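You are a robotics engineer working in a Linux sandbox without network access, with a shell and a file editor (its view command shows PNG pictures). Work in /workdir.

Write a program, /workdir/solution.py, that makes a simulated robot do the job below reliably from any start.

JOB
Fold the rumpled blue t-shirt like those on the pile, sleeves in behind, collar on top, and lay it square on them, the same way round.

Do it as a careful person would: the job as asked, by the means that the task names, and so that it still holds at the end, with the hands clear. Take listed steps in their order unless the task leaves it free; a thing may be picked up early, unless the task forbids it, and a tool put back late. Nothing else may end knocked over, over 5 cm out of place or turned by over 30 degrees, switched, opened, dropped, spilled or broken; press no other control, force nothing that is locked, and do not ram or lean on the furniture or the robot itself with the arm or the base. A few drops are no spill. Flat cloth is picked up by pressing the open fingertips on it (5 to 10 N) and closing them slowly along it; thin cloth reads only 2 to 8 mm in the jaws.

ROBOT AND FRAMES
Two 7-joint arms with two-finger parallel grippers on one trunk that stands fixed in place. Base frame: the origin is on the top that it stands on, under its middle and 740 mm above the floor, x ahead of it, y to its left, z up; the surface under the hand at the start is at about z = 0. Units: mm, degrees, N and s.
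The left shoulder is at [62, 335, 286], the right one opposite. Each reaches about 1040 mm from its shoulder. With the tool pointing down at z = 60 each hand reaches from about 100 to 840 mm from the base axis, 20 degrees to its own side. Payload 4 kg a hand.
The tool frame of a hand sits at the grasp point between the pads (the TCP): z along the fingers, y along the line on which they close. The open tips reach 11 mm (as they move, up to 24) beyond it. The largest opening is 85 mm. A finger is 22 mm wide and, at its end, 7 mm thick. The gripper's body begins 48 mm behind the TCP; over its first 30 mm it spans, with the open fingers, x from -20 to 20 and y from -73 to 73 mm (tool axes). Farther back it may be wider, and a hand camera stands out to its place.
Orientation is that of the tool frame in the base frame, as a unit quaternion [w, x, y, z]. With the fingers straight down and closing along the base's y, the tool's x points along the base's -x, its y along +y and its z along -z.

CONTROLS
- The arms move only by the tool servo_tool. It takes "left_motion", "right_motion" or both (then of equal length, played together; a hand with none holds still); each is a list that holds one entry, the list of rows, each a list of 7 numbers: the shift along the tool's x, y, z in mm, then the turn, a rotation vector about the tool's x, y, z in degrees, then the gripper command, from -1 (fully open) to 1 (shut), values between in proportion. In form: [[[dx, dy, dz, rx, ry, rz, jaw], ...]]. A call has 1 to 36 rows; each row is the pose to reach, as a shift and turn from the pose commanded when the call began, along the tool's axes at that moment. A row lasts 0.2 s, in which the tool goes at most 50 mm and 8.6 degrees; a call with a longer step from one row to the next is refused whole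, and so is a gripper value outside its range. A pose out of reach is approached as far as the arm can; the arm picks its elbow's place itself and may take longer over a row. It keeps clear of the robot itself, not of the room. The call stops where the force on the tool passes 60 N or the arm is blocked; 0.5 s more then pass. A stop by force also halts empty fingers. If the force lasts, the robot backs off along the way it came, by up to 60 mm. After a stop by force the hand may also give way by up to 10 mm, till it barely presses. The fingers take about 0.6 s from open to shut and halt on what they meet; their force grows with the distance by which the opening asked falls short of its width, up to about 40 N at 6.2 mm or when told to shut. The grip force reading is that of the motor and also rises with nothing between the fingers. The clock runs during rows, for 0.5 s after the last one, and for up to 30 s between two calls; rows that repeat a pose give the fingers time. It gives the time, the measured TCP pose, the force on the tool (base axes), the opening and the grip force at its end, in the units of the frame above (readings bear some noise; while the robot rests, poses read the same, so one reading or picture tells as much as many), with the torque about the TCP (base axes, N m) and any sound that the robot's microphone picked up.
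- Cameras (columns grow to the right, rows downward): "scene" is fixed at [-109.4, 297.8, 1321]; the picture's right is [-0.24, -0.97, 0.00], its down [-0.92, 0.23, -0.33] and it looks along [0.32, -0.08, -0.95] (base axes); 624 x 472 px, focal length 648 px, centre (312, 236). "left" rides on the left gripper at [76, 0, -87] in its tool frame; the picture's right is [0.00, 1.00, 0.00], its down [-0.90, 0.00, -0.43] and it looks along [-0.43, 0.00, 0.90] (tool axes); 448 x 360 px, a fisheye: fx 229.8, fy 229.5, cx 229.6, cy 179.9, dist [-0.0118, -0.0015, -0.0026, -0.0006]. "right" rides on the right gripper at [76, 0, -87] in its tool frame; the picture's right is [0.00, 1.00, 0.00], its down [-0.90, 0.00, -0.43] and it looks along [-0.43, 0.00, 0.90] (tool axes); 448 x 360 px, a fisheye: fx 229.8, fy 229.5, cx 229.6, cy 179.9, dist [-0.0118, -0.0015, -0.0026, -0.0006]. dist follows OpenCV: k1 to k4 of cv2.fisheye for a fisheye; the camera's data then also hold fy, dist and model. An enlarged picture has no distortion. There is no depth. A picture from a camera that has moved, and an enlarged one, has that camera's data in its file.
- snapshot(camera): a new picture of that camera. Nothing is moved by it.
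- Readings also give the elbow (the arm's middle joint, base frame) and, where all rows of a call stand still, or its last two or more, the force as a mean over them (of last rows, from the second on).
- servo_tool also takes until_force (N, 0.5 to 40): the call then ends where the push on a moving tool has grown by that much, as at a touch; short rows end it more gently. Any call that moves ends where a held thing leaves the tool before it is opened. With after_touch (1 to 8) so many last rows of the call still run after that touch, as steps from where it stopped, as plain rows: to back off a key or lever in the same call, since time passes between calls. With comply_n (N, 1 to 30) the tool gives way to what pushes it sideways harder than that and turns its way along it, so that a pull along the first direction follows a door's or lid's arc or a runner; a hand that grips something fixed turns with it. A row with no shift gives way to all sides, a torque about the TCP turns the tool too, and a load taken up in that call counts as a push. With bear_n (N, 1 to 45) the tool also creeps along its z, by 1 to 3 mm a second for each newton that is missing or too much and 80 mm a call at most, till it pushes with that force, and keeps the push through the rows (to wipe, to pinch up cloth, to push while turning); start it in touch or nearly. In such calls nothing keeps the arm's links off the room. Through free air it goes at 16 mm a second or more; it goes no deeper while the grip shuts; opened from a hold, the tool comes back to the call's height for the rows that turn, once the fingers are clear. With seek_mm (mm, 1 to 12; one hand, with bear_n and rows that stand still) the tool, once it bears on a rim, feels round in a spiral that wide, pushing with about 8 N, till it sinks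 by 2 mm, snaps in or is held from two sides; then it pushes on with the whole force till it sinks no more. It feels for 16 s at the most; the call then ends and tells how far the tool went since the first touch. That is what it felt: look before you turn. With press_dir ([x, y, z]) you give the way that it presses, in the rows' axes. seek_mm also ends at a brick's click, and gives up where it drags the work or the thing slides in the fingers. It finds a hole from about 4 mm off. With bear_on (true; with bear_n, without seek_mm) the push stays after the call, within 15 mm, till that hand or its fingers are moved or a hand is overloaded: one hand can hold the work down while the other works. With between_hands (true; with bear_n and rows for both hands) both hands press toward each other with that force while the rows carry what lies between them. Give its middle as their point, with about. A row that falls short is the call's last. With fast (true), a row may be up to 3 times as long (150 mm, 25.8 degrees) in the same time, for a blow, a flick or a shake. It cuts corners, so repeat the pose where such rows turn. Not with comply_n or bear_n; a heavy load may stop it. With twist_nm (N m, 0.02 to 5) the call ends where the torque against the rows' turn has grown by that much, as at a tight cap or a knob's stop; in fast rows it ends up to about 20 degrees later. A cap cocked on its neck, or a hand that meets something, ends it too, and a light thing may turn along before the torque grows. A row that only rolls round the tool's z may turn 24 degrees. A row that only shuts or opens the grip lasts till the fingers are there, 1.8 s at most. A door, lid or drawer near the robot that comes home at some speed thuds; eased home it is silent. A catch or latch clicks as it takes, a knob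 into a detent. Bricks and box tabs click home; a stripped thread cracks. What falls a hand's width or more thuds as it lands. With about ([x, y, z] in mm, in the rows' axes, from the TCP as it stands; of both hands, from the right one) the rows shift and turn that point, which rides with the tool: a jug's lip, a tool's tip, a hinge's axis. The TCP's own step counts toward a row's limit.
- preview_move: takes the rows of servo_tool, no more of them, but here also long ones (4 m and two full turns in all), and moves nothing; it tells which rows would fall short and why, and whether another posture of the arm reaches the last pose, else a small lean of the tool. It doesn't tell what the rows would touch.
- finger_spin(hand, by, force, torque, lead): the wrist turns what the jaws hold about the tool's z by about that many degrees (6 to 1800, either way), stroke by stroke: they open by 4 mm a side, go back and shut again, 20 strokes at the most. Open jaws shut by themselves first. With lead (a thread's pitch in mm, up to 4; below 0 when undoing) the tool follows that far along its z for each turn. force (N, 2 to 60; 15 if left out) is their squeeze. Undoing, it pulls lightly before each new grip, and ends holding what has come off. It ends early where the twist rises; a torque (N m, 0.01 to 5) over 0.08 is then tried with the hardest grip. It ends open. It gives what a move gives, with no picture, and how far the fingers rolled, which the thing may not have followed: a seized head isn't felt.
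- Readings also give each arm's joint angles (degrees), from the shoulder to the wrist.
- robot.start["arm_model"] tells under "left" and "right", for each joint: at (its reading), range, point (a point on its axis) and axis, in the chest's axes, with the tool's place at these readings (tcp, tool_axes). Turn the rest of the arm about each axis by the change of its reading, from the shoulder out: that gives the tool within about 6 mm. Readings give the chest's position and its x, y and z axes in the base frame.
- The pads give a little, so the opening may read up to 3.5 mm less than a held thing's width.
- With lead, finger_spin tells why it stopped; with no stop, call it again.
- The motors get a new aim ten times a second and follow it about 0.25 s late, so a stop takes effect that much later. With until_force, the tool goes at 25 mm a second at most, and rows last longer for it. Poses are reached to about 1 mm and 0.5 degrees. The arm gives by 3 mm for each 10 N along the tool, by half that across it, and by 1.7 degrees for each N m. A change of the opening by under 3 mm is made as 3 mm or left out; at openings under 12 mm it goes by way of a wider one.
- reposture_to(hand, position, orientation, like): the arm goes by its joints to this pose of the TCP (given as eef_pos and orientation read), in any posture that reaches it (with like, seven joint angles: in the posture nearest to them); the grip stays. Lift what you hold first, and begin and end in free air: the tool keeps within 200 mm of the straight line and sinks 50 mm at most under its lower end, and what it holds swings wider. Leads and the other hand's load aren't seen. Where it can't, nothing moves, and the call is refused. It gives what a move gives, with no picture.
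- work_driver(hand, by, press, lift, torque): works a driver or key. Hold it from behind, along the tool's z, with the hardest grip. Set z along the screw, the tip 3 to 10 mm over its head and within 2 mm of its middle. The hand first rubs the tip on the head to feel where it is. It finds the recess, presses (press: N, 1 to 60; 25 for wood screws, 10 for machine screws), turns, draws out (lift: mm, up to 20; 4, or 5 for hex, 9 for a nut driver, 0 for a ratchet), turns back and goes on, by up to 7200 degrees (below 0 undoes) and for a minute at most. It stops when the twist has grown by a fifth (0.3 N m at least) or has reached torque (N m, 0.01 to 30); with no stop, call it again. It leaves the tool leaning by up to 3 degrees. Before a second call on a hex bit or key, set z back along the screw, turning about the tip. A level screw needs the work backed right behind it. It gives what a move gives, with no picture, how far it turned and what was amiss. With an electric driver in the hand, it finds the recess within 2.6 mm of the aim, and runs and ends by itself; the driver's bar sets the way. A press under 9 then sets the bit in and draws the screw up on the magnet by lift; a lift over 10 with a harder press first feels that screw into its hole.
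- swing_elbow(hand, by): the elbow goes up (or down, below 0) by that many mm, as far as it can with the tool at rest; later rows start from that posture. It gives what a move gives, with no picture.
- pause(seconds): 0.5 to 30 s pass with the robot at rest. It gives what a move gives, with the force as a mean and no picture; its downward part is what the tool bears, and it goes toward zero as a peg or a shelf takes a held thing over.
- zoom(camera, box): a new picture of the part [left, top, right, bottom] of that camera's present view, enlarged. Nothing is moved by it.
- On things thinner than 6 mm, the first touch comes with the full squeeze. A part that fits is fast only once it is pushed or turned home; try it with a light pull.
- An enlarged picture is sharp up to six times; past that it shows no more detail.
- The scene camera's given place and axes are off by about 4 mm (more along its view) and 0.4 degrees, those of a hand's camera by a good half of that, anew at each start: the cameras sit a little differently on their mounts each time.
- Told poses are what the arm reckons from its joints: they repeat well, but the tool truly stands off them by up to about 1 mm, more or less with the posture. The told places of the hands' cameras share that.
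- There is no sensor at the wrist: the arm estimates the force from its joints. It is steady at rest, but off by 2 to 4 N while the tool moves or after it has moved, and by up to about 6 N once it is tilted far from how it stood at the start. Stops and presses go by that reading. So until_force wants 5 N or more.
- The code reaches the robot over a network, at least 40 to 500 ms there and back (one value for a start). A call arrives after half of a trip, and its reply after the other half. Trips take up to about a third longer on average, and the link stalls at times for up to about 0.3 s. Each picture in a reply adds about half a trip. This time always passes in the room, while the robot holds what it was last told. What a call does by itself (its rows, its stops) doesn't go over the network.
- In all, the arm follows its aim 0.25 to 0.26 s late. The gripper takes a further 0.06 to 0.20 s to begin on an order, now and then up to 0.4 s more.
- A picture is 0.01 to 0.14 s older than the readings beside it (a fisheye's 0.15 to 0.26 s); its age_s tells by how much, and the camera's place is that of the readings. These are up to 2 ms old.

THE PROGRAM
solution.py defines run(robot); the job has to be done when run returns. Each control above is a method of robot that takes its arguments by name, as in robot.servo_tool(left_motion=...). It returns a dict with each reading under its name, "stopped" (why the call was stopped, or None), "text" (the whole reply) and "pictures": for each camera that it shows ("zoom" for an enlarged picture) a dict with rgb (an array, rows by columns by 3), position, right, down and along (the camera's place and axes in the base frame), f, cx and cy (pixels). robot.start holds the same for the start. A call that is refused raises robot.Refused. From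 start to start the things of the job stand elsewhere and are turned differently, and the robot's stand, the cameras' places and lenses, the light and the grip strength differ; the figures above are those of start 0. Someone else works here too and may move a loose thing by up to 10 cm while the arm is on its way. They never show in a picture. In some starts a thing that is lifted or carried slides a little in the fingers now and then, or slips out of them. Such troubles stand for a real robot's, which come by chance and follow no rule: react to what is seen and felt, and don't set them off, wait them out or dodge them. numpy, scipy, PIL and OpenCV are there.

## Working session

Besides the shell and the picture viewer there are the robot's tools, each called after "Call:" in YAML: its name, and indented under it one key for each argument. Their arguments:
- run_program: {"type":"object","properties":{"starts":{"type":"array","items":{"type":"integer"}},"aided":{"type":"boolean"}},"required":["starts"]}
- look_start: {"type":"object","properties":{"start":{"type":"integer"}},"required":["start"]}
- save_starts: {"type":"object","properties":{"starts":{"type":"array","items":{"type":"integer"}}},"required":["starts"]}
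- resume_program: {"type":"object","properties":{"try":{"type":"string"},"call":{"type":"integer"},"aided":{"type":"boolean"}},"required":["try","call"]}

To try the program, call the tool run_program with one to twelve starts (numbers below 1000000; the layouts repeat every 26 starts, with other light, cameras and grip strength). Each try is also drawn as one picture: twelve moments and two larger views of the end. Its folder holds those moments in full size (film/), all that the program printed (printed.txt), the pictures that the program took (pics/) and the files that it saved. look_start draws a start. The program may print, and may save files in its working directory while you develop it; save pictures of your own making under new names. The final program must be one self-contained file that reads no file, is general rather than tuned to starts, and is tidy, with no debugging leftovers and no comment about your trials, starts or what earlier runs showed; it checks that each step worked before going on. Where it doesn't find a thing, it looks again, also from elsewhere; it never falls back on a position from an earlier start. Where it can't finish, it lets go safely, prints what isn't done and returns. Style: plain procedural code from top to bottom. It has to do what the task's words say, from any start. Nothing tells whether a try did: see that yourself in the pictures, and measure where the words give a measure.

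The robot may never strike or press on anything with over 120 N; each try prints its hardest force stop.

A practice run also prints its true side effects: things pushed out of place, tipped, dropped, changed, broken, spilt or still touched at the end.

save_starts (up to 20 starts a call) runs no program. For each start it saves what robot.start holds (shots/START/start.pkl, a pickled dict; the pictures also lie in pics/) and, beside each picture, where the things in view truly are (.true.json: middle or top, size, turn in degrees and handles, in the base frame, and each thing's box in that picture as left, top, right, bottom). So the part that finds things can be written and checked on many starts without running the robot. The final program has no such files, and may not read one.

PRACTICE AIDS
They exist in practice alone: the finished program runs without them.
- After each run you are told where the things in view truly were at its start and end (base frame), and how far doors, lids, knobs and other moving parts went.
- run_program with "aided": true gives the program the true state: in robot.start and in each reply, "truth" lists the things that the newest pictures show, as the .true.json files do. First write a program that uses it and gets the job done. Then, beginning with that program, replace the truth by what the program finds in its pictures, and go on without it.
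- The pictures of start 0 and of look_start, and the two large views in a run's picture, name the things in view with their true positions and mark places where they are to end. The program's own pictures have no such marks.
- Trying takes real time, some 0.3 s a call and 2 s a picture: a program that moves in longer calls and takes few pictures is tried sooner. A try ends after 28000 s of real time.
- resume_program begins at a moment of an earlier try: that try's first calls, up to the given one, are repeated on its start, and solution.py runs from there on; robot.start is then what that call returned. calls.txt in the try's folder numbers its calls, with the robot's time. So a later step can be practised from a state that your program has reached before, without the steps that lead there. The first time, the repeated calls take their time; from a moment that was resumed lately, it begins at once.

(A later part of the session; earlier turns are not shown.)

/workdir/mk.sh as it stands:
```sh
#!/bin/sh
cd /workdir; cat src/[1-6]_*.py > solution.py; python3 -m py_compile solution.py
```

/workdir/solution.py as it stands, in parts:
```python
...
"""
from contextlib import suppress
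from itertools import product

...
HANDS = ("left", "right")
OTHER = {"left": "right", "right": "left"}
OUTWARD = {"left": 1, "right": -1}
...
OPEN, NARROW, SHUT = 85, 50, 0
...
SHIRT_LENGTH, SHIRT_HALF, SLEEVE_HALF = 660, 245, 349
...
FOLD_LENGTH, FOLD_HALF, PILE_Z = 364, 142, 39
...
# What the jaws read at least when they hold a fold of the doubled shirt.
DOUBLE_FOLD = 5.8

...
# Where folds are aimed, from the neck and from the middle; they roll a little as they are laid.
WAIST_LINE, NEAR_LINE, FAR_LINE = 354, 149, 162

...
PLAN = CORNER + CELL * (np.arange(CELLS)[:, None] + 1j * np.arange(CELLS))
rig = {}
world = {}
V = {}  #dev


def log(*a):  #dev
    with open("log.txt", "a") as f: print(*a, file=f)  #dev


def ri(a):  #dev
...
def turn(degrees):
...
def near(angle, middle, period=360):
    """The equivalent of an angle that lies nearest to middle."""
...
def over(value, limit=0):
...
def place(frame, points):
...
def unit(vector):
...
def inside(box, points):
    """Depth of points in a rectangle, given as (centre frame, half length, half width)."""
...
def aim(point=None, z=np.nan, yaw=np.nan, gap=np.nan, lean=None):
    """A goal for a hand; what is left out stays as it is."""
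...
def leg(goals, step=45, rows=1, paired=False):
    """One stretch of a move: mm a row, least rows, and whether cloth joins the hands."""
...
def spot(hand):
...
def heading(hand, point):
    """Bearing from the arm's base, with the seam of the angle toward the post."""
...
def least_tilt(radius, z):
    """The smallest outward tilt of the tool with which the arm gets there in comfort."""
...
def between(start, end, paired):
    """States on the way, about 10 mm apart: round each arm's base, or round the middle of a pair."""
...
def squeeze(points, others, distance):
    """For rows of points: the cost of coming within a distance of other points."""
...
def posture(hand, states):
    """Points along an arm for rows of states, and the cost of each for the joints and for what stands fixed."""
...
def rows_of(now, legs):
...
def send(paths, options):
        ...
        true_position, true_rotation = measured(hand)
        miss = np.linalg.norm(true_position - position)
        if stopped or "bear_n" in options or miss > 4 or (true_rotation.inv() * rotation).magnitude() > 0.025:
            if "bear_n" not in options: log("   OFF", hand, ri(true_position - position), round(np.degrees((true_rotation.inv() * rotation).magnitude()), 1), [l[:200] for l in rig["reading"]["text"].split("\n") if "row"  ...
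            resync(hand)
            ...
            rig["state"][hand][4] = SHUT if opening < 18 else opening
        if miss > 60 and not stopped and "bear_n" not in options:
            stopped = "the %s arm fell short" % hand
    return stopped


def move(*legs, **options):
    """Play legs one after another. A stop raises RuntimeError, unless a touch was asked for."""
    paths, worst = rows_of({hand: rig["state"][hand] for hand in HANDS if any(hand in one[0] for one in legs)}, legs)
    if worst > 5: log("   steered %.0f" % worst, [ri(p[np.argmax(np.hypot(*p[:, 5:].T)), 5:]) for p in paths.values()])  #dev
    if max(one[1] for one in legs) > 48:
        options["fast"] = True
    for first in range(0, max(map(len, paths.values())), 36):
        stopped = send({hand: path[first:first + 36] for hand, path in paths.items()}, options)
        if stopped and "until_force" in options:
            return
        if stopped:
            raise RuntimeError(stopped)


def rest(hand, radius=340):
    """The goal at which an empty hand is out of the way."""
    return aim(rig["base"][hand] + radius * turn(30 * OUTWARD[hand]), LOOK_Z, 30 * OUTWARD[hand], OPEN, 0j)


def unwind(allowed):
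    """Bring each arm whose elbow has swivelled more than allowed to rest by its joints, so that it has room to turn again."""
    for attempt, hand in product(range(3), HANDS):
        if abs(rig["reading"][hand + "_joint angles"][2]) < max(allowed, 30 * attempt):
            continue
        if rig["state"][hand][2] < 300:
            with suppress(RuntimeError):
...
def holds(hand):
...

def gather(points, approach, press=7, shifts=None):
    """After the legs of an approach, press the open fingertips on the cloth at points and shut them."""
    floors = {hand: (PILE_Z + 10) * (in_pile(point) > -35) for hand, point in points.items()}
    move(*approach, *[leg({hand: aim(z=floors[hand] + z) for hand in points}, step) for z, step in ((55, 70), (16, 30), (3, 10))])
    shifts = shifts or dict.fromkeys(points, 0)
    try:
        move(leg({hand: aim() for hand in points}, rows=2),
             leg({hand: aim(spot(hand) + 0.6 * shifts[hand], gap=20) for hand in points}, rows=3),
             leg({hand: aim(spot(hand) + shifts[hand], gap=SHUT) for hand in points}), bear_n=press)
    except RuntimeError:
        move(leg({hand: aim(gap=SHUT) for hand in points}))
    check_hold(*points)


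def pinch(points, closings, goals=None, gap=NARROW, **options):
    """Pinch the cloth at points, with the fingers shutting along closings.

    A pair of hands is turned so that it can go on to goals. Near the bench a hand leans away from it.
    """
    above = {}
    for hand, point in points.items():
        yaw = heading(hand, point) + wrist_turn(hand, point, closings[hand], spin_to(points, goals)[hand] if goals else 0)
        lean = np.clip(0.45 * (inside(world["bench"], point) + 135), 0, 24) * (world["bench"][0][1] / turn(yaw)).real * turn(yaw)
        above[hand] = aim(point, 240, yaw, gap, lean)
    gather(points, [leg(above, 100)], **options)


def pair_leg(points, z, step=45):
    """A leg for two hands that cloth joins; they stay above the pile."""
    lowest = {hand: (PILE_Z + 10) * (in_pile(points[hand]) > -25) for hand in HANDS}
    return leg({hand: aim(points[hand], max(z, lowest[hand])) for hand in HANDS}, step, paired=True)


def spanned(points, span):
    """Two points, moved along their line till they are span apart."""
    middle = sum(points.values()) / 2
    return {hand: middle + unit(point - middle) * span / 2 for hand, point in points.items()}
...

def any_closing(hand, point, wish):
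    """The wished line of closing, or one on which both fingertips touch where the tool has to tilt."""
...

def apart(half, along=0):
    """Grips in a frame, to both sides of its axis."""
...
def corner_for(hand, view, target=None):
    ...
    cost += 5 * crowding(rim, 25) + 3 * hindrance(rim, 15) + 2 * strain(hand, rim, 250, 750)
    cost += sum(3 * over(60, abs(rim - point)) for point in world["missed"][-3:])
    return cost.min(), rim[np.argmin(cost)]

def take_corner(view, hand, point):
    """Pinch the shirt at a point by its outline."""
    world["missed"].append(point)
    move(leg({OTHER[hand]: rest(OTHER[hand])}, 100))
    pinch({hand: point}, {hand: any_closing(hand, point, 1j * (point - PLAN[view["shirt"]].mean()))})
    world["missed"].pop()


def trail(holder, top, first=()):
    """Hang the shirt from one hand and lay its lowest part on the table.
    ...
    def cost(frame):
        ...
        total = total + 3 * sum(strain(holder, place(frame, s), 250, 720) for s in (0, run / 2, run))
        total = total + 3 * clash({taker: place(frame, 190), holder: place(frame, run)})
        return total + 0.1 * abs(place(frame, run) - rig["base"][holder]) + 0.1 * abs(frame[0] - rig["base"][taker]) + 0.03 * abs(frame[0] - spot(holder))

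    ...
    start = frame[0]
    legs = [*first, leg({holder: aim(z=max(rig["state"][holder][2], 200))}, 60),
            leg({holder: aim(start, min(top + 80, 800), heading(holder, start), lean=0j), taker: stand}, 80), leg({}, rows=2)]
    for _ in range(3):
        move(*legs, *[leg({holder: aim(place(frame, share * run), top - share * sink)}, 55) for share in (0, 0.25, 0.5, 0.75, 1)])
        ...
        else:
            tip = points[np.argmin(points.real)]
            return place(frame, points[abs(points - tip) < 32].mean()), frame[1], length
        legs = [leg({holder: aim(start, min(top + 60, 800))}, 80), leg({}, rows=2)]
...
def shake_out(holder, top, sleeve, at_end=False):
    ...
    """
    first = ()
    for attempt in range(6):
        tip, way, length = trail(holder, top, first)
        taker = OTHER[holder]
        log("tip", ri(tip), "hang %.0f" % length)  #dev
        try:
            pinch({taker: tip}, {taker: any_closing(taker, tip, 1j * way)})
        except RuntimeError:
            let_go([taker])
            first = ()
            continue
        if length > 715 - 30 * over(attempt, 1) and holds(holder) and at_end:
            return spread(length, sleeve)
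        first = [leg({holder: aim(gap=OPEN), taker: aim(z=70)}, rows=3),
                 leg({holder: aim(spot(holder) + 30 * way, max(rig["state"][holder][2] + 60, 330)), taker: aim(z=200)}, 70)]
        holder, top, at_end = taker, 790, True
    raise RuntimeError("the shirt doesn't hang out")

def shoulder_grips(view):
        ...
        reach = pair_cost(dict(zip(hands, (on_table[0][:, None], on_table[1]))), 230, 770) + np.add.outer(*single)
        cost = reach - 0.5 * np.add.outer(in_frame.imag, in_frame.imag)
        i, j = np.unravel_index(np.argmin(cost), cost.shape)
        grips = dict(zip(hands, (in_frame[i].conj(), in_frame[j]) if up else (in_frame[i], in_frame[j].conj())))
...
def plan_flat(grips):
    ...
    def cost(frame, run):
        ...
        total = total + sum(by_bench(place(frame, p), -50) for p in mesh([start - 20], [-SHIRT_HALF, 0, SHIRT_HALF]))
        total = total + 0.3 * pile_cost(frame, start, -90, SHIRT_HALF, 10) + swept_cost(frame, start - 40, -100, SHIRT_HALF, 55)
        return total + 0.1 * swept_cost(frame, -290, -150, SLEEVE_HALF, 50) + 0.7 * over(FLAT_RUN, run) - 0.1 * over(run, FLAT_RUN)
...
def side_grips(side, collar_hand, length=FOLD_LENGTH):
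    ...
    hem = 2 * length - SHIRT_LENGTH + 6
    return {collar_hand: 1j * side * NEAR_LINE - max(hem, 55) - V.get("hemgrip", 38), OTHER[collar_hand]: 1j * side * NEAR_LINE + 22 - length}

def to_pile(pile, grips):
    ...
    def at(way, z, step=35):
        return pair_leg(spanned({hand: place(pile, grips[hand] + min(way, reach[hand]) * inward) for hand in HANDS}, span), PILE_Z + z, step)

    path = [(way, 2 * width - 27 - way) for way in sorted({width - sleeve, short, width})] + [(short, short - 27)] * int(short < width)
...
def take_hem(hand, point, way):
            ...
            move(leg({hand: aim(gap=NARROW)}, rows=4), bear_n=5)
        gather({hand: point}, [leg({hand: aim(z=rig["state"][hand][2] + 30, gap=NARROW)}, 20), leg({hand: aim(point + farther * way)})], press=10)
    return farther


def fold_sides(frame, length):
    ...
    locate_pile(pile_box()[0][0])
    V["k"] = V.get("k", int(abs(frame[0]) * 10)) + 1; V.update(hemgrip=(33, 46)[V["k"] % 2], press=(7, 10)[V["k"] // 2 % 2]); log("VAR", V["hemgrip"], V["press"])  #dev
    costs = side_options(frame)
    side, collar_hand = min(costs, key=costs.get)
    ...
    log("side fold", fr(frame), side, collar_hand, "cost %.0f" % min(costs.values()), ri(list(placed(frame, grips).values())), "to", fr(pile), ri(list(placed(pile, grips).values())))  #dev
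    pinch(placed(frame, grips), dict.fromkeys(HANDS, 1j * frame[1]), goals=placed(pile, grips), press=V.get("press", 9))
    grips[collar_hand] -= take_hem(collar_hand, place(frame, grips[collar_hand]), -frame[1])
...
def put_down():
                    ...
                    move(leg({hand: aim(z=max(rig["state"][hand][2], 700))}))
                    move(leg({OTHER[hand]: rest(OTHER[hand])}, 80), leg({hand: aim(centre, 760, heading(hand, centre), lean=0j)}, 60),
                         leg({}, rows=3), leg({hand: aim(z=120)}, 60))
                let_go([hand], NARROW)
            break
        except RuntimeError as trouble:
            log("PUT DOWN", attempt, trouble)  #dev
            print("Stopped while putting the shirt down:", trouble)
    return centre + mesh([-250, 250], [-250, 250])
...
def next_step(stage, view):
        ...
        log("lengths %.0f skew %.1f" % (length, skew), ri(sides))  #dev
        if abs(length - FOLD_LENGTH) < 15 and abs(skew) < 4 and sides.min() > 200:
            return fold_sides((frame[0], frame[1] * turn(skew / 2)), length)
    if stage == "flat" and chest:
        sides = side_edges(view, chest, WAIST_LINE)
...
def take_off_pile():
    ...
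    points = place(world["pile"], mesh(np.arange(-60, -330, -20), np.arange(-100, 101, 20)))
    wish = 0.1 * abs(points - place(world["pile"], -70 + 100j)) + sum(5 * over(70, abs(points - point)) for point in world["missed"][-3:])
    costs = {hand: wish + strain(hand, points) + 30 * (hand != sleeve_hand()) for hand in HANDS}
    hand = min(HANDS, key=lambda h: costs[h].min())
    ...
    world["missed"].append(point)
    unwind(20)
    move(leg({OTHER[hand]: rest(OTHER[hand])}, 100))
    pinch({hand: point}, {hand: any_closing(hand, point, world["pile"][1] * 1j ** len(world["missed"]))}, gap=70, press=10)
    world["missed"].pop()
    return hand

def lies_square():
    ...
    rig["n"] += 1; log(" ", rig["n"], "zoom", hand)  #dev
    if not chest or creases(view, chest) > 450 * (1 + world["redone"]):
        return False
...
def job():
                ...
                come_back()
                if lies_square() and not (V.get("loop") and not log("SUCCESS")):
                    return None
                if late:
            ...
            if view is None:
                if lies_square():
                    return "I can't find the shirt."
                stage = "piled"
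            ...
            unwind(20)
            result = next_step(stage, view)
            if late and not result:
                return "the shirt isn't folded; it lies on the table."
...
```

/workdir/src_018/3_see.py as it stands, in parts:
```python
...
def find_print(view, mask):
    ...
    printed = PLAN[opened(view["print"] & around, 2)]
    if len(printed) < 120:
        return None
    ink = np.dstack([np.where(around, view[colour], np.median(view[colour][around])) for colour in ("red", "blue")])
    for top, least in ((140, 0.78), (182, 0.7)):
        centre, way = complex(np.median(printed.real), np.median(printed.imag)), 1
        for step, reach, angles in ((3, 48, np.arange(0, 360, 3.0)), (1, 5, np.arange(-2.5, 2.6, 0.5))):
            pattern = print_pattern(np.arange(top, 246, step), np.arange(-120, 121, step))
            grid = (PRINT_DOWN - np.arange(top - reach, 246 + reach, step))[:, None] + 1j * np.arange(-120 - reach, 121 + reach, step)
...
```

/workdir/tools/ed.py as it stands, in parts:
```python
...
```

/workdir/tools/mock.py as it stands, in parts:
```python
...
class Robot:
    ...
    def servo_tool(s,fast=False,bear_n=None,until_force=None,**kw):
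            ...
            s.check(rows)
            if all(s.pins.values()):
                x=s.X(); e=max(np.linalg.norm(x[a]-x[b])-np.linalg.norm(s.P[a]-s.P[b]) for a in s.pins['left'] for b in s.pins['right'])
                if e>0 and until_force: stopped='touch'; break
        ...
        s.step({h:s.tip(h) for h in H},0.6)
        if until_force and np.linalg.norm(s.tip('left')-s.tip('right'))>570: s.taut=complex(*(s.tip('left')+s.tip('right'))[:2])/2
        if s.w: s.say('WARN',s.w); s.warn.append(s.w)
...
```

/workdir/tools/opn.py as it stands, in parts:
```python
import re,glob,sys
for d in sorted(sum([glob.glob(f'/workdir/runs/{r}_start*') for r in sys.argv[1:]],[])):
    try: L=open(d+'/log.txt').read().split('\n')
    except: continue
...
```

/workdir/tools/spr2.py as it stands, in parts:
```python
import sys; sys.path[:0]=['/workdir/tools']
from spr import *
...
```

```bash
cd /workdir; cat > /tmp/e1.py <<'EOF'
import sys; sys.path[:0]=['/workdir/tools']
from ed import *
# head
sub(H,'from contextlib import suppress\n','import re\nfrom contextlib import suppress\n')
sub(H,'DOUBLE_FOLD = 5.8','DOUBLE_FOLD = 4.6')
sub(H,'WAIST_LINE, NEAR_LINE, FAR_LINE = 354, 149, 162','WAIST_LINE, NEAR_LINE, FAR_LINE = 351, 149, 162\n\n# How far the lower end of the doubled shirt hangs toward its waist.\nFLARE = 10')
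sub(H,'V = {}  #dev\n','V = {}  #dev\n\n\nclass Missed(Exception):\n    """A pinch has caught no cloth, and the hands have left the shirt as it lay."""\n')
# move
sub(M,'''        if miss > 60 and not stopped and "bear_n" not in options:
            stopped = "the %s arm fell short" % hand
    return stopped
''','''    return stopped
''')
sub(M,'''        miss = np.linalg.norm(true_position - position)
        if stopped or "bear_n" in options or miss > 4 or (true_rotation.inv() * rotation).magnitude() > 0.025:
''','''        miss, twist = np.linalg.norm(true_position - position), (true_rotation.inv() * rotation).magnitude()
        if stopped or "bear_n" in options or miss > 4 or twist > 0.025:
''')
cut(M,'def move(*legs','def rest(','''def move(*legs, **options):
    """Play legs one after another, going on after a row that falls a little short.

    A stop raises RuntimeError, unless a touch was asked for.
    """
    paths, worst = rows_of({hand: rig["state"][hand] for hand in HANDS if any(hand in one[0] for one in legs)}, legs)
    if worst > 5: log("   steered %.0f" % worst, [ri(p[np.argmax(np.hypot(*p[:, 5:].T)), 5:]) for p in paths.values()])  #dev
    if max(one[1] for one in legs) > 48:
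        options["fast"] = True
    done, count = 0, max(map(len, paths.values()))
    while done < count:
        stopped = send({hand: path[done:done + 36] for hand, path in paths.items()}, options)
        if stopped and "until_force" in options:
            return
        if stopped:
            raise RuntimeError(stopped)
        short = re.search(r"out of reach.*?row (\\d+)", rig["reading"]["text"])
        done = min(done + (max(int(short[1]), 1) if short else 36), count)
        if "bear_n" not in options and any(np.linalg.norm(path[done - 1, :3] - rig["state"][hand][:3]) > 60 for hand, path in paths.items()):
            raise RuntimeError("an arm has fallen short")
        if short and not options:
            options["fast"] = True


''')
sub(M,'''def unwind(allowed):''','''def make_way(holder, goal):
    """A leg that swings the holding hand outward, as far as the other hand needs to pass it and the cloth under it on the way to a goal."""
    free, base = OTHER[holder], rig["base"][holder]
    passing = posture(free, between({free: rig["state"][free]}, {free: goal}, False)[free])[0].reshape(-1, 3)
    angles = OUTWARD[holder] * np.arange(0, 61, 10)
    points = base + (spot(holder) - base) * turn(angles)
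    states = np.tile(rig["state"][holder], (len(angles), 1))
    states[:, 0], states[:, 1], states[:, 3] = points.real, points.imag, states[:, 3] + angles
    arm, cost = posture(holder, states)
    cloth = np.linspace(states[:, :3], states[:, :3] * [1, 1, 0], 8, axis=1)
    cost += squeeze(np.concatenate([arm, cloth], axis=1), passing, 170) + 5 * overhang(points, -60) + 2 * abs(angles)
    if np.argmin(cost) or cost.min() > 60: log("   make way", ri(cost))  #dev
    return leg({holder: states[np.argmin(cost)]}, 60)


def unwind(allowed):''')
cut(M,'def gather(','def pair_leg(','''def gather(points, approach, press=7, shifts=None):
    """After the legs of an approach, press the open fingertips on the cloth at points and shut them. By the pile, a hand feels its way down."""
    by_pile = [hand for hand, point in points.items() if in_pile(point) > -45]
    move(*approach, *[leg({hand: aim(z=max(z, (PILE_Z + 25) * (hand in by_pile))) for hand in points}, step)
                      for z, step in ((70, 70), (16, 30), (3, 10))])
    for hand in by_pile:
        move(leg({hand: aim(z=3)}, 5), until_force=6)
    shifts = shifts or dict.fromkeys(points, 0)
    try:
        move(leg({hand: aim() for hand in points}, rows=2),
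             leg({hand: aim(spot(hand) + 0.6 * shifts[hand], gap=20) for hand in points}, rows=3),
             leg({hand: aim(spot(hand) + shifts[hand], gap=SHUT) for hand in points}), bear_n=press)
    except RuntimeError:
        move(leg({hand: aim(gap=SHUT) for hand in points}))


def pinch(points, closings, goals=None, gap=NARROW, **options):
    """Pinch the cloth at points, with the fingers shutting along closings.

    A pair of hands is turned so that it can go on to goals. Near the bench a hand leans away from it.
    """
    above = {}
    for hand, point in points.items():
        yaw = heading(hand, point) + wrist_turn(hand, point, closings[hand], spin_to(points, goals)[hand] if goals else 0)
        lean = np.clip(0.45 * (inside(world["bench"], point) + 135), 0, 24) * (world["bench"][0][1] / turn(yaw)).real * turn(yaw)
        above[hand] = aim(point, 240, yaw, gap, lean)
    world["missed"] += points.values()
    gather(points, [leg(above, 100)], **options)
    if not all(holds(hand) for hand in points):
        log("MISSED", [rig["reading"][hand + "_opening"] for hand in points])  #dev
        let_go(list(points))
        raise Missed
    world["missed"] = []


''')
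# plan
cut(P,'def any_closing(','def apart(','''def shunned(points, radius):
    """Cost of points near the places where the latest pinches have missed."""
    return sum(over(radius, abs(points - point)) for point in world["missed"][-3:])


def any_closing(hand, point, wish):
    """The wished line of closing, or one on which both fingertips touch where the tool has to tilt or the pile is near."""
    out = point - rig["base"][hand]
    if abs(least_tilt(np.array([abs(out)]), np.zeros(1))[0]) > 3.5:
        return 1j * unit(out)
    angles = np.arange(-90, 90, 10)
    ways = unit(wish) * turn(angles)
    one, other = (np.clip(in_pile(point + reach * ways), -25, 15) for reach in (28, -28))
    return ways[np.argmin(abs(one - other) + 0.05 * abs(angles))]


''')
# job
sub(J,'''    cost += sum(3 * over(60, abs(rim - point)) for point in world["missed"][-3:])
''','''    cost += 3 * shunned(rim, 60)
''')
sub(J,'''    world["missed"].append(point)
    move(leg({OTHER[hand]: rest(OTHER[hand])}, 100))
    pinch({hand: point}, {hand: any_closing(hand, point, 1j * (point - PLAN[view["shirt"]].mean()))})
    world["missed"].pop()
''','''    move(leg({OTHER[hand]: rest(OTHER[hand])}, 100))
    pinch({hand: point}, {hand: any_closing(hand, point, 1j * (point - PLAN[view["shirt"]].mean()))})
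''')
sub(J,'def trail(holder, top, first=()):','def trail(holder, top):')
sub(J,'''        total = total + 3 * clash({taker: place(frame, 190), holder: place(frame, run)})
''','''        total = total + 3 * clash({taker: place(frame, 190), holder: place(frame, run)}) + 0.3 * shunned(place(frame, 100), 200)
''')
sub(J,'''    legs = [*first, leg({holder: aim(z=max(rig["state"][holder][2], 200))}, 60),
            leg({holder: aim(start, min(top + 80, 800), heading(holder, start), lean=0j), taker: stand}, 80), leg({}, rows=2)]
''','''    if rig["state"][holder][2] < 190:
        move(leg({holder: aim(z=200)}, 60))
    legs = [make_way(holder, stand), leg({taker: stand}, 100),
            leg({holder: aim(start, min(top + 80, 800), heading(holder, start), lean=0j)}, 80), leg({}, rows=2)]
''')
sub(J,'''            tip = points[np.argmin(points.real)]
''','''            tip = points[np.argmin(points.real + hindrance(place(frame, points), 20))]
''')
cut(J,'''    first = ()
    for attempt in range(6):''','''    raise RuntimeError("the shirt doesn't hang out")''','''    for attempt in range(6):
        tip, way, length = trail(holder, top)
        taker = OTHER[holder]
        log("tip", ri(tip), "hang %.0f" % length)  #dev
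        try:
            pinch({taker: tip}, {taker: any_closing(taker, tip, 1j * way)})
        except Missed:
            continue
        if length > 715 - 30 * over(attempt, 1) and holds(holder) and at_end:
            return spread(length, sleeve)
        move(leg({holder: aim(gap=OPEN), taker: aim(z=rig["state"][taker][2] + 65)}, rows=3),
             leg({holder: aim(spot(holder) + 30 * way, max(rig["state"][holder][2] + 60, 330)), taker: aim(z=200)}, 70))
        holder, top, at_end = taker, 790, True
''')
sub(J,'''        cost = reach - 0.5 * np.add.outer(in_frame.imag, in_frame.imag)
''','''        cost = reach + np.add.outer(*(shunned(on_table, 25) - 0.5 * in_frame.imag))
''')
sub(J,'swept_cost(frame, start - 40, -100, SHIRT_HALF, 55)','swept_cost(frame, start - 40, -70, SHIRT_HALF, 55)')
sub(J,'V.get("hemgrip", 38)','40')
sub(J,', press=V.get("press", 9))',', press=10)')
cut(J,'    V["k"] = V.get("k"','    costs = side_options(frame)','')
sub(J,'''leg({hand: aim(point + farther * way)})], press=10)
''','''leg({hand: aim(point + farther * way)})], press=10)
        check_hold(hand)
''')
sub(J,'''        return pair_leg(spanned({hand: place(pile, grips[hand] + min(way, reach[hand]) * inward) for hand in HANDS}, span), PILE_Z + z, step)
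''','''        points = {hand: grips[hand] + min(way, reach[hand]) * inward + FLARE * min(z / width, 1) for hand in HANDS}
        return pair_leg(spanned(placed(pile, points), span), PILE_Z + z, step)
''')
sub(J,'''                    move(leg({OTHER[hand]: rest(OTHER[hand])}, 80), leg({hand: aim(centre, 760, heading(hand, centre), lean=0j)}, 60),
                         leg({}, rows=3), leg({hand: aim(z=120)}, 60))
''','''                    move(make_way(hand, rest(OTHER[hand])), leg({OTHER[hand]: rest(OTHER[hand])}, 80),
                         leg({hand: aim(centre, 760, heading(hand, centre), lean=0j)}, 60), leg({}, rows=3), leg({hand: aim(z=120)}, 60))
''')
sub(J,'''        if abs(length - FOLD_LENGTH) < 15 and abs(skew) < 4 and sides.min() > 200:
            return fold_sides((frame[0], frame[1] * turn(skew / 2)), length)
''','''        if -19 < length - FOLD_LENGTH < 15 and abs(skew) < 4 and sides.min() > 200:
            return fold_sides((frame[0], frame[1] * turn(skew)), length)
''')
sub(J,'''+ sum(5 * over(70, abs(points - point)) for point in world["missed"][-3:])
''','''+ 5 * shunned(points, 70)
''')
sub(J,'''    world["missed"].append(point)
    unwind(20)''','''    unwind(20)''')
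sub(J,'''gap=70, press=10)
    world["missed"].pop()
''','''gap=70, press=10)
''')
sub(J,'world["pile"][1] * 1j ** len(world["missed"])','world["pile"][1] * 1j ** (1 + len(world["missed"]))')
sub(J,'450 * (1 + world["redone"])','300 * (1 + world["redone"] / 2)')
sub(J,'''                if lies_square() and not (V.get("loop") and not log("SUCCESS")):
''','''                if lies_square():
''')
sub(J,'''            result = next_step(stage, view)
''','''            result = next_step(stage, view) if len(world["missed"]) < 3 else None
''')
sub(J,'''        except RuntimeError as trouble:
            log("TROUBLE", trouble)  #dev
''','''        except Missed:
            print("The fingers have missed the cloth; looking again.")
        except RuntimeError as trouble:
            log("TROUBLE", trouble)  #dev
''')
EOF
python3 /tmp/e1.py && ./mk.sh && grep -n "V\.\|V\[" solution.py | grep -v "#dev"; sed -n '/^def job/,/^def run/p' solution.py
```

```text
def job():
    """Tells what isn't done, or None."""
    stage, points = "rumpled", survey()
    weigh_hands()
    while True:
        late = rig["reading"]["t"] > TIME_LIMIT
        try:
            if stage == "piled":
                come_back()
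                if lies_square():
                    return None
                if late:
                    return "the shirt is on the pile, but doesn't lie neatly."
                holder = take_off_pile()
                stage, world["redone"] = "rumpled", world["redone"] + 1
                move(leg({holder: aim(z=790)}, 50))
                stage, points = shake_out(holder, 790, holder)
            view = see_shirt(points)
            photo("scene")  #dev
            if view is None:
                if lies_square():
                    return "I can't find the shirt."
                stage = "piled"
                continue
            unwind(20)
            result = next_step(stage, view) if len(world["missed"]) < 3 else None
            if late and not result:
                return "the shirt isn't folded; it lies on the table."
            stage, points = result or start_over(stage, view)
        except Missed:
            print("The fingers have missed the cloth; looking again.")
        except RuntimeError as trouble:
            log("TROUBLE", trouble)  #dev
            print("Starting again:", trouble)
            stage, points = "piled" if stage == "piled" else "rumpled", put_down()
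            if late:
                return "I was stopped and have let go of the shirt."


def run(robot):
```

```bash
cd /workdir; cat > /tmp/e2.py <<'EOF'
import sys; sys.path[:0]=['/workdir/tools']
from ed import *
sub(H,'import re\n','')
cut(M,'    done, count = 0, max(map(len, paths.values()))','def rest(','''    while min(map(len, paths.values())):
        batch = {hand: path[:36] for hand, path in paths.items()}
        stopped = send(batch, options)
        if stopped and "until_force" in options:
            return
        if stopped:
            raise RuntimeError(stopped)
        misses = np.max([np.linalg.norm(path[:, :3] - rig["state"][hand][:3], axis=1) for hand, path in batch.items()], axis=0)
        last = len(misses) - 1
        if "out of reach" in rig["reading"]["text"]:
            last, options = np.argmin(misses), options or {"fast": True}
        if misses[last] > 60 and "bear_n" not in options:
            raise RuntimeError("an arm has fallen short")
        paths = {hand: path[last + 1:] for hand, path in paths.items()}


''')
EOF
python3 /tmp/e2.py && ./mk.sh; grep -h "out of reach" runs/01[5-8]_start*/calls.txt | cut -c1-200 | head -5; head -c 600 runs/018_start57/calls.txt; grep -c . runs/018_start57/calls.txt
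```

```text
1 1.2 s servo_tool
2 9.1 s reposture_to
3 17.0 s reposture_to
4 18.2 s servo_tool
5 18.3 s snapshot
6 18.4 s snapshot
7 20.3 s servo_tool
8 20.4 s snapshot
9 20.6 s snapshot
10 23.0 s servo_tool
11 23.1 s snapshot
12 23.2 s snapshot
13 25.9 s servo_tool
14 26.1 s snapshot
15 34.8 s servo_tool
16 34.9 s snapshot
17 39.1 s servo_tool
18 39.2 s snapshot
19 39.6 s snapshot
20 45.5 s servo_tool
21 51.5 s servo_tool
22 51.6 s snapshot
23 54.6 s servo_tool
24 57.8 s servo_tool
25 64.5 s servo_tool
26 64.5 s snapshot
27 67.5 s servo_tool
28 70.7 s servo_tool
29 75.4 s servo_tool
30 79.5 s servo_tool
3153
```

```bash
cd /workdir; python3 tools/dbg.py 018 50.65 50.116 61.47 2>&1 | cut -c1-300; grep -h "^print\|^expected flat" runs/018_start50/log.txt runs/018_start61/log.txt | head -30
```

```text
50.65 214825 ['yoke [83,-332]@179.9 miss 10.4 next 12.5 filled 1.00 dip 15 chord 85 [[3,-117],[0,116]] [-104,-61]']
50.116 232718 ['yoke [80,-331]@178.7 miss 10.1 next 13.6 filled 1.00 dip 24 chord 88 [[-2,-118],[5,118]] [-102,-63]']
61.47 205093 ['yoke [99,367]@172.8 miss 12.3 next 12.9 filled 1.00 dip 6 chord 138 [[-7,-141],[-4,143]] [-107,130]']
print [378,-264]@-12.5 140 0.34
print [378,-266]@-11.5 182 0.44
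expected flat [12,-286]@-176.0 None None
print [360,-290]@3.0 140 0.46
print [375,-305]@-6.5 182 0.51
print [361,-293]@2.5 140 0.46
print [374,-315]@-7.0 182 0.50
expected flat [12,-286]@-176.0 None None
print [7,246]@174.0 140 0.60
print [-6,230]@180.0 182 0.67
expected flat [18,266]@174.0 None None
print [370,-51]@-43.0 140 0.87
print [578,23]@-34.5 140 0.90
expected flat [556,14]@-37.0 None ('[12,21]', 3)
print [504,288]@47.5 140 0.91
print [-129,-332]@-36.0 140 0.91
```

View /workdir/view/a.png

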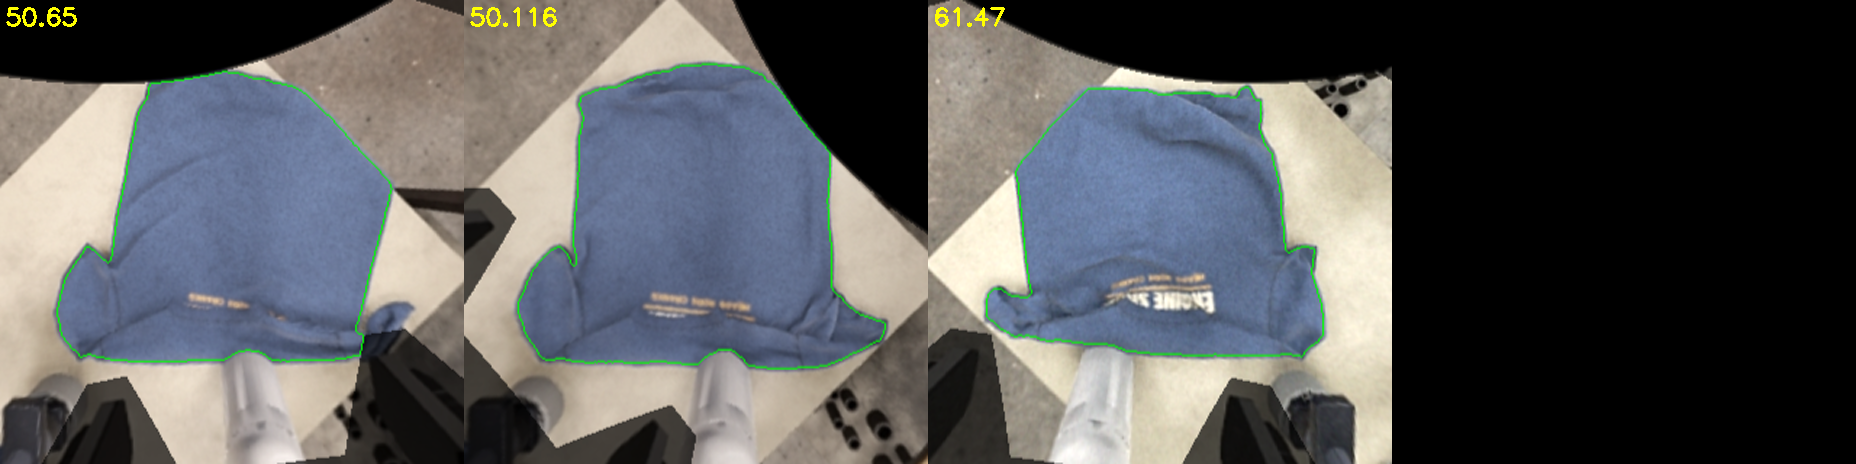

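```bash
cd /workdir; cat > /tmp/e3.py <<'EOF'
import sys; sys.path[:0]=['/workdir/tools']
from ed import *
sub(SEE,'''    for top, least in ((140, 0.78), (182, 0.7)):
        centre, way = complex(np.median(printed.real), np.median(printed.imag)), 1
        for step, reach, angles in ((3, 48, np.arange(0, 360, 3.0)), (1, 5, np.arange(-2.5, 2.6, 0.5))):
''','''    middle = complex(np.median(printed.real), np.median(printed.imag))
    from_bulk = middle - PLAN[mask].mean()
    for top, least, doubt in [(140, 0.78, 180), (182, 0.7, 180)] + [(210, 0.7, 30)] * int(abs(from_bulk) > 90):
        centre, way = middle, turn(bearing(from_bulk))
        for step, reach, angles in ((3, 48, np.arange(-doubt, doubt, 3.0)), (1, 5, np.arange(-2.5, 2.6, 0.5))):
''')
sub(SEE,'if len(printed) < 120:','if len(printed) < 70:')
EOF
python3 /tmp/e3.py && ./mk.sh; cat > /tmp/t1.py <<'EOF'
import sys; sys.path[:0]=['/workdir/tools']
from dbg import *
for run in ('017','018'):
  for d in sorted(glob.glob(f'/workdir/runs/{run}_start*')):
    i=int(d.split('start')[1])
    for f,w,n in looks(d)[1:9]:
        if not f or w=='final': continue
        try: p,v=view_at(run,f'{i}.{n}')
        except Exception as e: continue
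        if not v['shirt'].any(): continue
        OUT.clear(); c=S.find_print(v,v['shirt'])
        if len(OUT)>2: print(run,i,n,w,OUT)
EOF
python3 /tmp/t1.py
```

```text
017 46 84 corner ['print [217,-296]@-138.9 140 0.62', 'print [209,-310]@-136.9 182 0.61', 'print [219,-338]@-128.4 210 0.57']
018 34 121 corner ['print [715,-270]@-6.9 140 0.67', 'print [715,-269]@-6.9 182 0.65', 'print [748,-327]@-18.4 210 0.31']
018 50 65 corner ['print [377,-263]@-12.3 140 0.34', 'print [378,-267]@-11.8 182 0.44', 'print [-30,-208]@170.2 210 0.59']
018 50 116 corner ['print [361,-293]@2.6 140 0.46', 'print [374,-315]@-6.9 182 0.50', 'print [-33,-265]@173.1 210 0.84']
018 52 60 corner ['print [109,211]@-163.4 140 0.59', 'print [108,209]@-163.4 182 0.57', 'print [299,410]@73.6 210 0.25']
018 61 47 corner ['print [7,247]@173.6 140 0.60', 'print [-5,230]@-179.9 182 0.67', 'print [-8,238]@-177.4 210 0.63']
```

```bash
cd /workdir; sed -i 's/\[(210, 0.7, 30)\]/[(210, 0.55, 30)]/' src/3_see.py; ./mk.sh; 
python3 - <<'EOF'
import sys; sys.path[:0]=['/workdir/tools']
from ed import *
f='/workdir/tools/mock.py'
sub(f,"if until_force and np.linalg.norm","if until_force and len(rows)>1 and np.linalg.norm")
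sub(f,"            if all(s.pins.values()):\n","            if until_force and len(rows)==1 and s.tip(h)[2]<s.floor(s.tip(h))+6: stopped='touch'; break\n            if all(s.pins.values()):\n")
EOF
OMP_NUM_THREADS=1 IDEAL=1 CAP=300 timeout 570 python3 tools/mock.py 6 20 7 3 5 21 4 13 2>&1 | cut -c1-330; grep -h "make way\|Traceback\|TROUBLE\|MISSED\|Error" /tmp/mock/{6,20,7,3,5,21,4,13}/log.txt | cut -c1-150
```

```text
6 t=109.5 real=14 along -115 156 across -45 364 spread 1 flat 0 L1 0 L2 0 trouble 0 {'cloth on bench': -74, 'cloth over things': -81}
20 t=119.6 real=15 along -77 132 across -27 392 spread 1 flat 0 L1 0 L2 0 trouble 0 {'cloth on bench': -35}
7 t=118.9 real=17 along -34 70 across -32 437 spread 1 flat 0 L1 0 L2 0 trouble 0 {}
3 t=104.3 real=18 along -221 95 across 300 717 spread 1 flat 0 L1 0 L2 0 trouble 0 {'cloth over things': -87}
5 t=88.8 real=16 along -13 144 across -16 433 spread 1 flat 0 L1 0 L2 0 trouble 0 {'cloth over things': -72}
21 t=101.2 real=17 along -181 57 across 304 701 spread 1 flat 0 L1 0 L2 0 trouble 0 {}
4 t=157.6 real=22 along 88 201 across 222 689 spread 2 flat 0 L1 0 L2 0 trouble 0 {}
13 t=123.5 real=16 along -26 71 across -49 421 spread 1 flat 0 L1 0 L2 0 trouble 0 {'cloth on bench': -32, 'ik right': -48}
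Not done: EXC ~~~~~~~~~^^^^^^^^^^^^^^^^^^^^^^^^^^^^^^^^^^^^^^^^^^^^^^^^
TypeError: exactly two arguments expected

Not done: EXC ~~~~~~~~~^^^^^^^^^^^^^^^^^^^^^^^^^^^^^^^^^^^^^^^^^^^^^^^^
TypeError: exactly two arguments expected

Not done: EXC ~~~~~~~~~^^^^^^^^^^^^^^^^^^^^^^^^^^^^^^^^^^^^^^^^^^^^^^^^
TypeError: exactly two arguments expected

Not done: EXC ~~~~~~~~~^^^^^^^^^^^^^^^^^^^^^^^^^^^^^^^^^^^^^^^^^^^^^^^^
TypeError: exactly two arguments expected

Not done: EXC ~~~~~~~~~^^^^^^^^^^^^^^^^^^^^^^^^^^^^^^^^^^^^^^^^^^^^^^^^
TypeError: exactly two arguments expected

Not done: EXC ~~~~~~~~~^^^^^^^^^^^^^^^^^^^^^^^^^^^^^^^^^^^^^^^^^^^^^^^^
TypeError: exactly two arguments expected

Not done: EXC ~~~~~~~~~^^^^^^^^^^^^^^^^^^^^^^^^^^^^^^^^^^^^^^^^^^^^^^^^
TypeError: exactly two arguments expected

Not done: EXC ~~~~~~~~~^^^^^^^^^^^^^^^^^^^^^^^^^^^^^^^^^^^^^^^^^^^^^^^^
TypeError: exactly two arguments expected

Traceback (most recent call last):
TypeError: exactly two arguments expected
Traceback (most recent call last):
TypeError: exactly two arguments expected
MISSED [np.float64(0.0)]
Traceback (most recent call last):
TypeError: exactly two arguments expected
Traceback (most recent call last):
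TypeError: exactly two arguments expected
Traceback (most recent call last):
TypeError: exactly two arguments expected
Traceback (most recent call last):
TypeError: exactly two arguments expected
Traceback (most recent call last):
TypeError: exactly two arguments expected
MISSED [np.float64(0.0)]
Traceback (most recent call last):
TypeError: exactly two arguments expected
```

```bash
cd /workdir; python3 - <<'EOF'
import sys; sys.path[:0]=['/workdir/tools']
from ed import *
sub(P,'return sum(over(radius, abs(points - point)) for point in world["missed"][-3:])','return over(radius, abs(points[..., None] - np.array(world["missed"][-3:]))).sum(-1)')
EOF
./mk.sh; OMP_NUM_THREADS=1 IDEAL=1 CAP=300 timeout 570 python3 tools/mock.py 6 20 7 3 5 21 4 13 2>&1 | cut -c1-330; grep "make way\|Traceback\|TROUBLE\|MISSED\|Error" /tmp/mock/{6,20,7,3,5,21,4,13}/log.txt | cut -c1-150
```

```text
6 t=303.1 real=40 along 20 3 across 62 16 spread 2 flat 2 L1 1 L2 1 trouble 0 {'cloth on bench': -178, 'cloth over things': -215, 'off table': -17}
20 t=304.1 real=37 along 116 309 across 92 481 spread 2 flat 2 L1 1 L2 0 trouble 0 {'cloth on bench': -143, 'off table': -30, 'cloth over things': -194, 'overstretch': 31}
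7 t=302.5 real=43 along 57 124 across 235 581 spread 2 flat 2 L1 2 L2 0 trouble 0 {'cloth on bench': -126, 'cloth over things': -206, 'mast left': 70, 'overstretch': 25}
3 t=304.9 real=39 along 21 91 across 514 588 spread 1 flat 1 L1 1 L2 1 trouble 0 {'cloth over things': -335, 'bench left': 0, 'bench right': 0, 'cloth on bench': -335}
5 t=301.1 real=47 along 160 64 across 431 585 spread 2 flat 2 L1 2 L2 0 trouble 0 {'cloth over things': -72, 'cloth on bench': -59, 'off table': -18, 'bench left': 0}
21 t=302.5 real=41 along -175 78 across 300 704 spread 4 flat 1 L1 1 L2 1 trouble 0 {'overstretch': 26}
4 t=300.4 real=41 along 101 248 across 107 208 spread 2 flat 1 L1 1 L2 1 trouble 0 {}
13 t=302.5 real=42 along -0 -58 across 289 375 spread 1 flat 1 L1 1 L2 1 trouble 0 {'cloth on bench': -52, 'ik right': -48, 'mast right': 44, 'cloth over things': -114, 'mast left': 71}
Not done: EXC                                                         ^^^^^^^^^^^^^^^^^^^^^^^^^
TimeoutError: CAP

Not done: EXC                                                         ^^^^^^^^^^^^^^^^^^^^^^^^^
TimeoutError: CAP

Not done: EXC                                                         ^^^^^^^^^^^^^^^^^^^^^^^^^
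TimeoutError: CAP

Not done: EXC                                                         ^^^^^^^^^^^^^^^^^^^^^^^^^
TimeoutError: CAP

/tmp/mock/6/log.txt:Traceback (most recent call last):
/tmp/mock/6/log.txt:    if name=='redo' or solution.rig['reading']['t']>float(os.environ.get('CAP',500)): raise TimeoutError('CAP')
/tmp/mock/6/log.txt:TimeoutError: CAP
/tmp/mock/20/log.txt:   make way [353,433,51,60,442,1002,1530]
/tmp/mock/20/log.txt:   make way [610,271,45,60,80,100,120]
/tmp/mock/20/log.txt:MISSED [np.float64(0.0)]
/tmp/mock/20/log.txt:Traceback (most recent call last):
/tmp/mock/20/log.txt:    if name=='redo' or solution.rig['reading']['t']>float(os.environ.get('CAP',500)): raise TimeoutError('CAP')
/tmp/mock/20/log.txt:TimeoutError: CAP
/tmp/mock/7/log.txt:MISSED [np.float64(0.0)]
/tmp/mock/7/log.txt:   make way [80,20,40,60,80,100,120]
/tmp/mock/7/log.txt:Traceback (most recent call last):
/tmp/mock/7/log.txt:    if name=='redo' or solution.rig['reading']['t']>float(os.environ.get('CAP',500)): raise TimeoutError('CAP')
/tmp/mock/7/log.txt:TimeoutError: CAP
/tmp/mock/3/log.txt:MISSED [np.float64(0.0)]
/tmp/mock/3/log.txt:Traceback (most recent call last):
/tmp/mock/3/log.txt:    if name=='redo' or solution.rig['reading']['t']>float(os.environ.get('CAP',500)): raise TimeoutError('CAP')
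/tmp/mock/3/log.txt:TimeoutError: CAP
/tmp/mock/5/log.txt:Traceback (most recent call last):
/tmp/mock/5/log.txt:    if name=='redo' or solution.rig['reading']['t']>float(os.environ.get('CAP',500)): raise TimeoutError('CAP')
/tmp/mock/5/log.txt:TimeoutError: CAP
/tmp/mock/21/log.txt:Traceback (most recent call last):
/tmp/mock/21/log.txt:    if name=='redo' or solution.rig['reading']['t']>float(os.environ.get('CAP',500)): raise TimeoutError('CAP')
/tmp/mock/21/log.txt:TimeoutError: CAP
/tmp/mock/4/log.txt:Traceback (most recent call last):
/tmp/mock/4/log.txt:    if name=='redo' or solution.rig['reading']['t']>float(os.environ.get('CAP',500)): raise TimeoutError('CAP')
/tmp/mock/4/log.txt:TimeoutError: CAP
/tmp/mock/13/log.txt:MISSED [np.float64(0.0)]
/tmp/mock/13/log.txt:   make way [1015,170,40,60,80,100,120]
/tmp/mock/13/log.txt:Traceback (most recent call last):
/tmp/mock/13/log.txt:    if name=='redo' or solution.rig['reading']['t']>float(os.environ.get('CAP',500)): raise TimeoutError('CAP')
/tmp/mock/13/log.txt:TimeoutError: CAP
```

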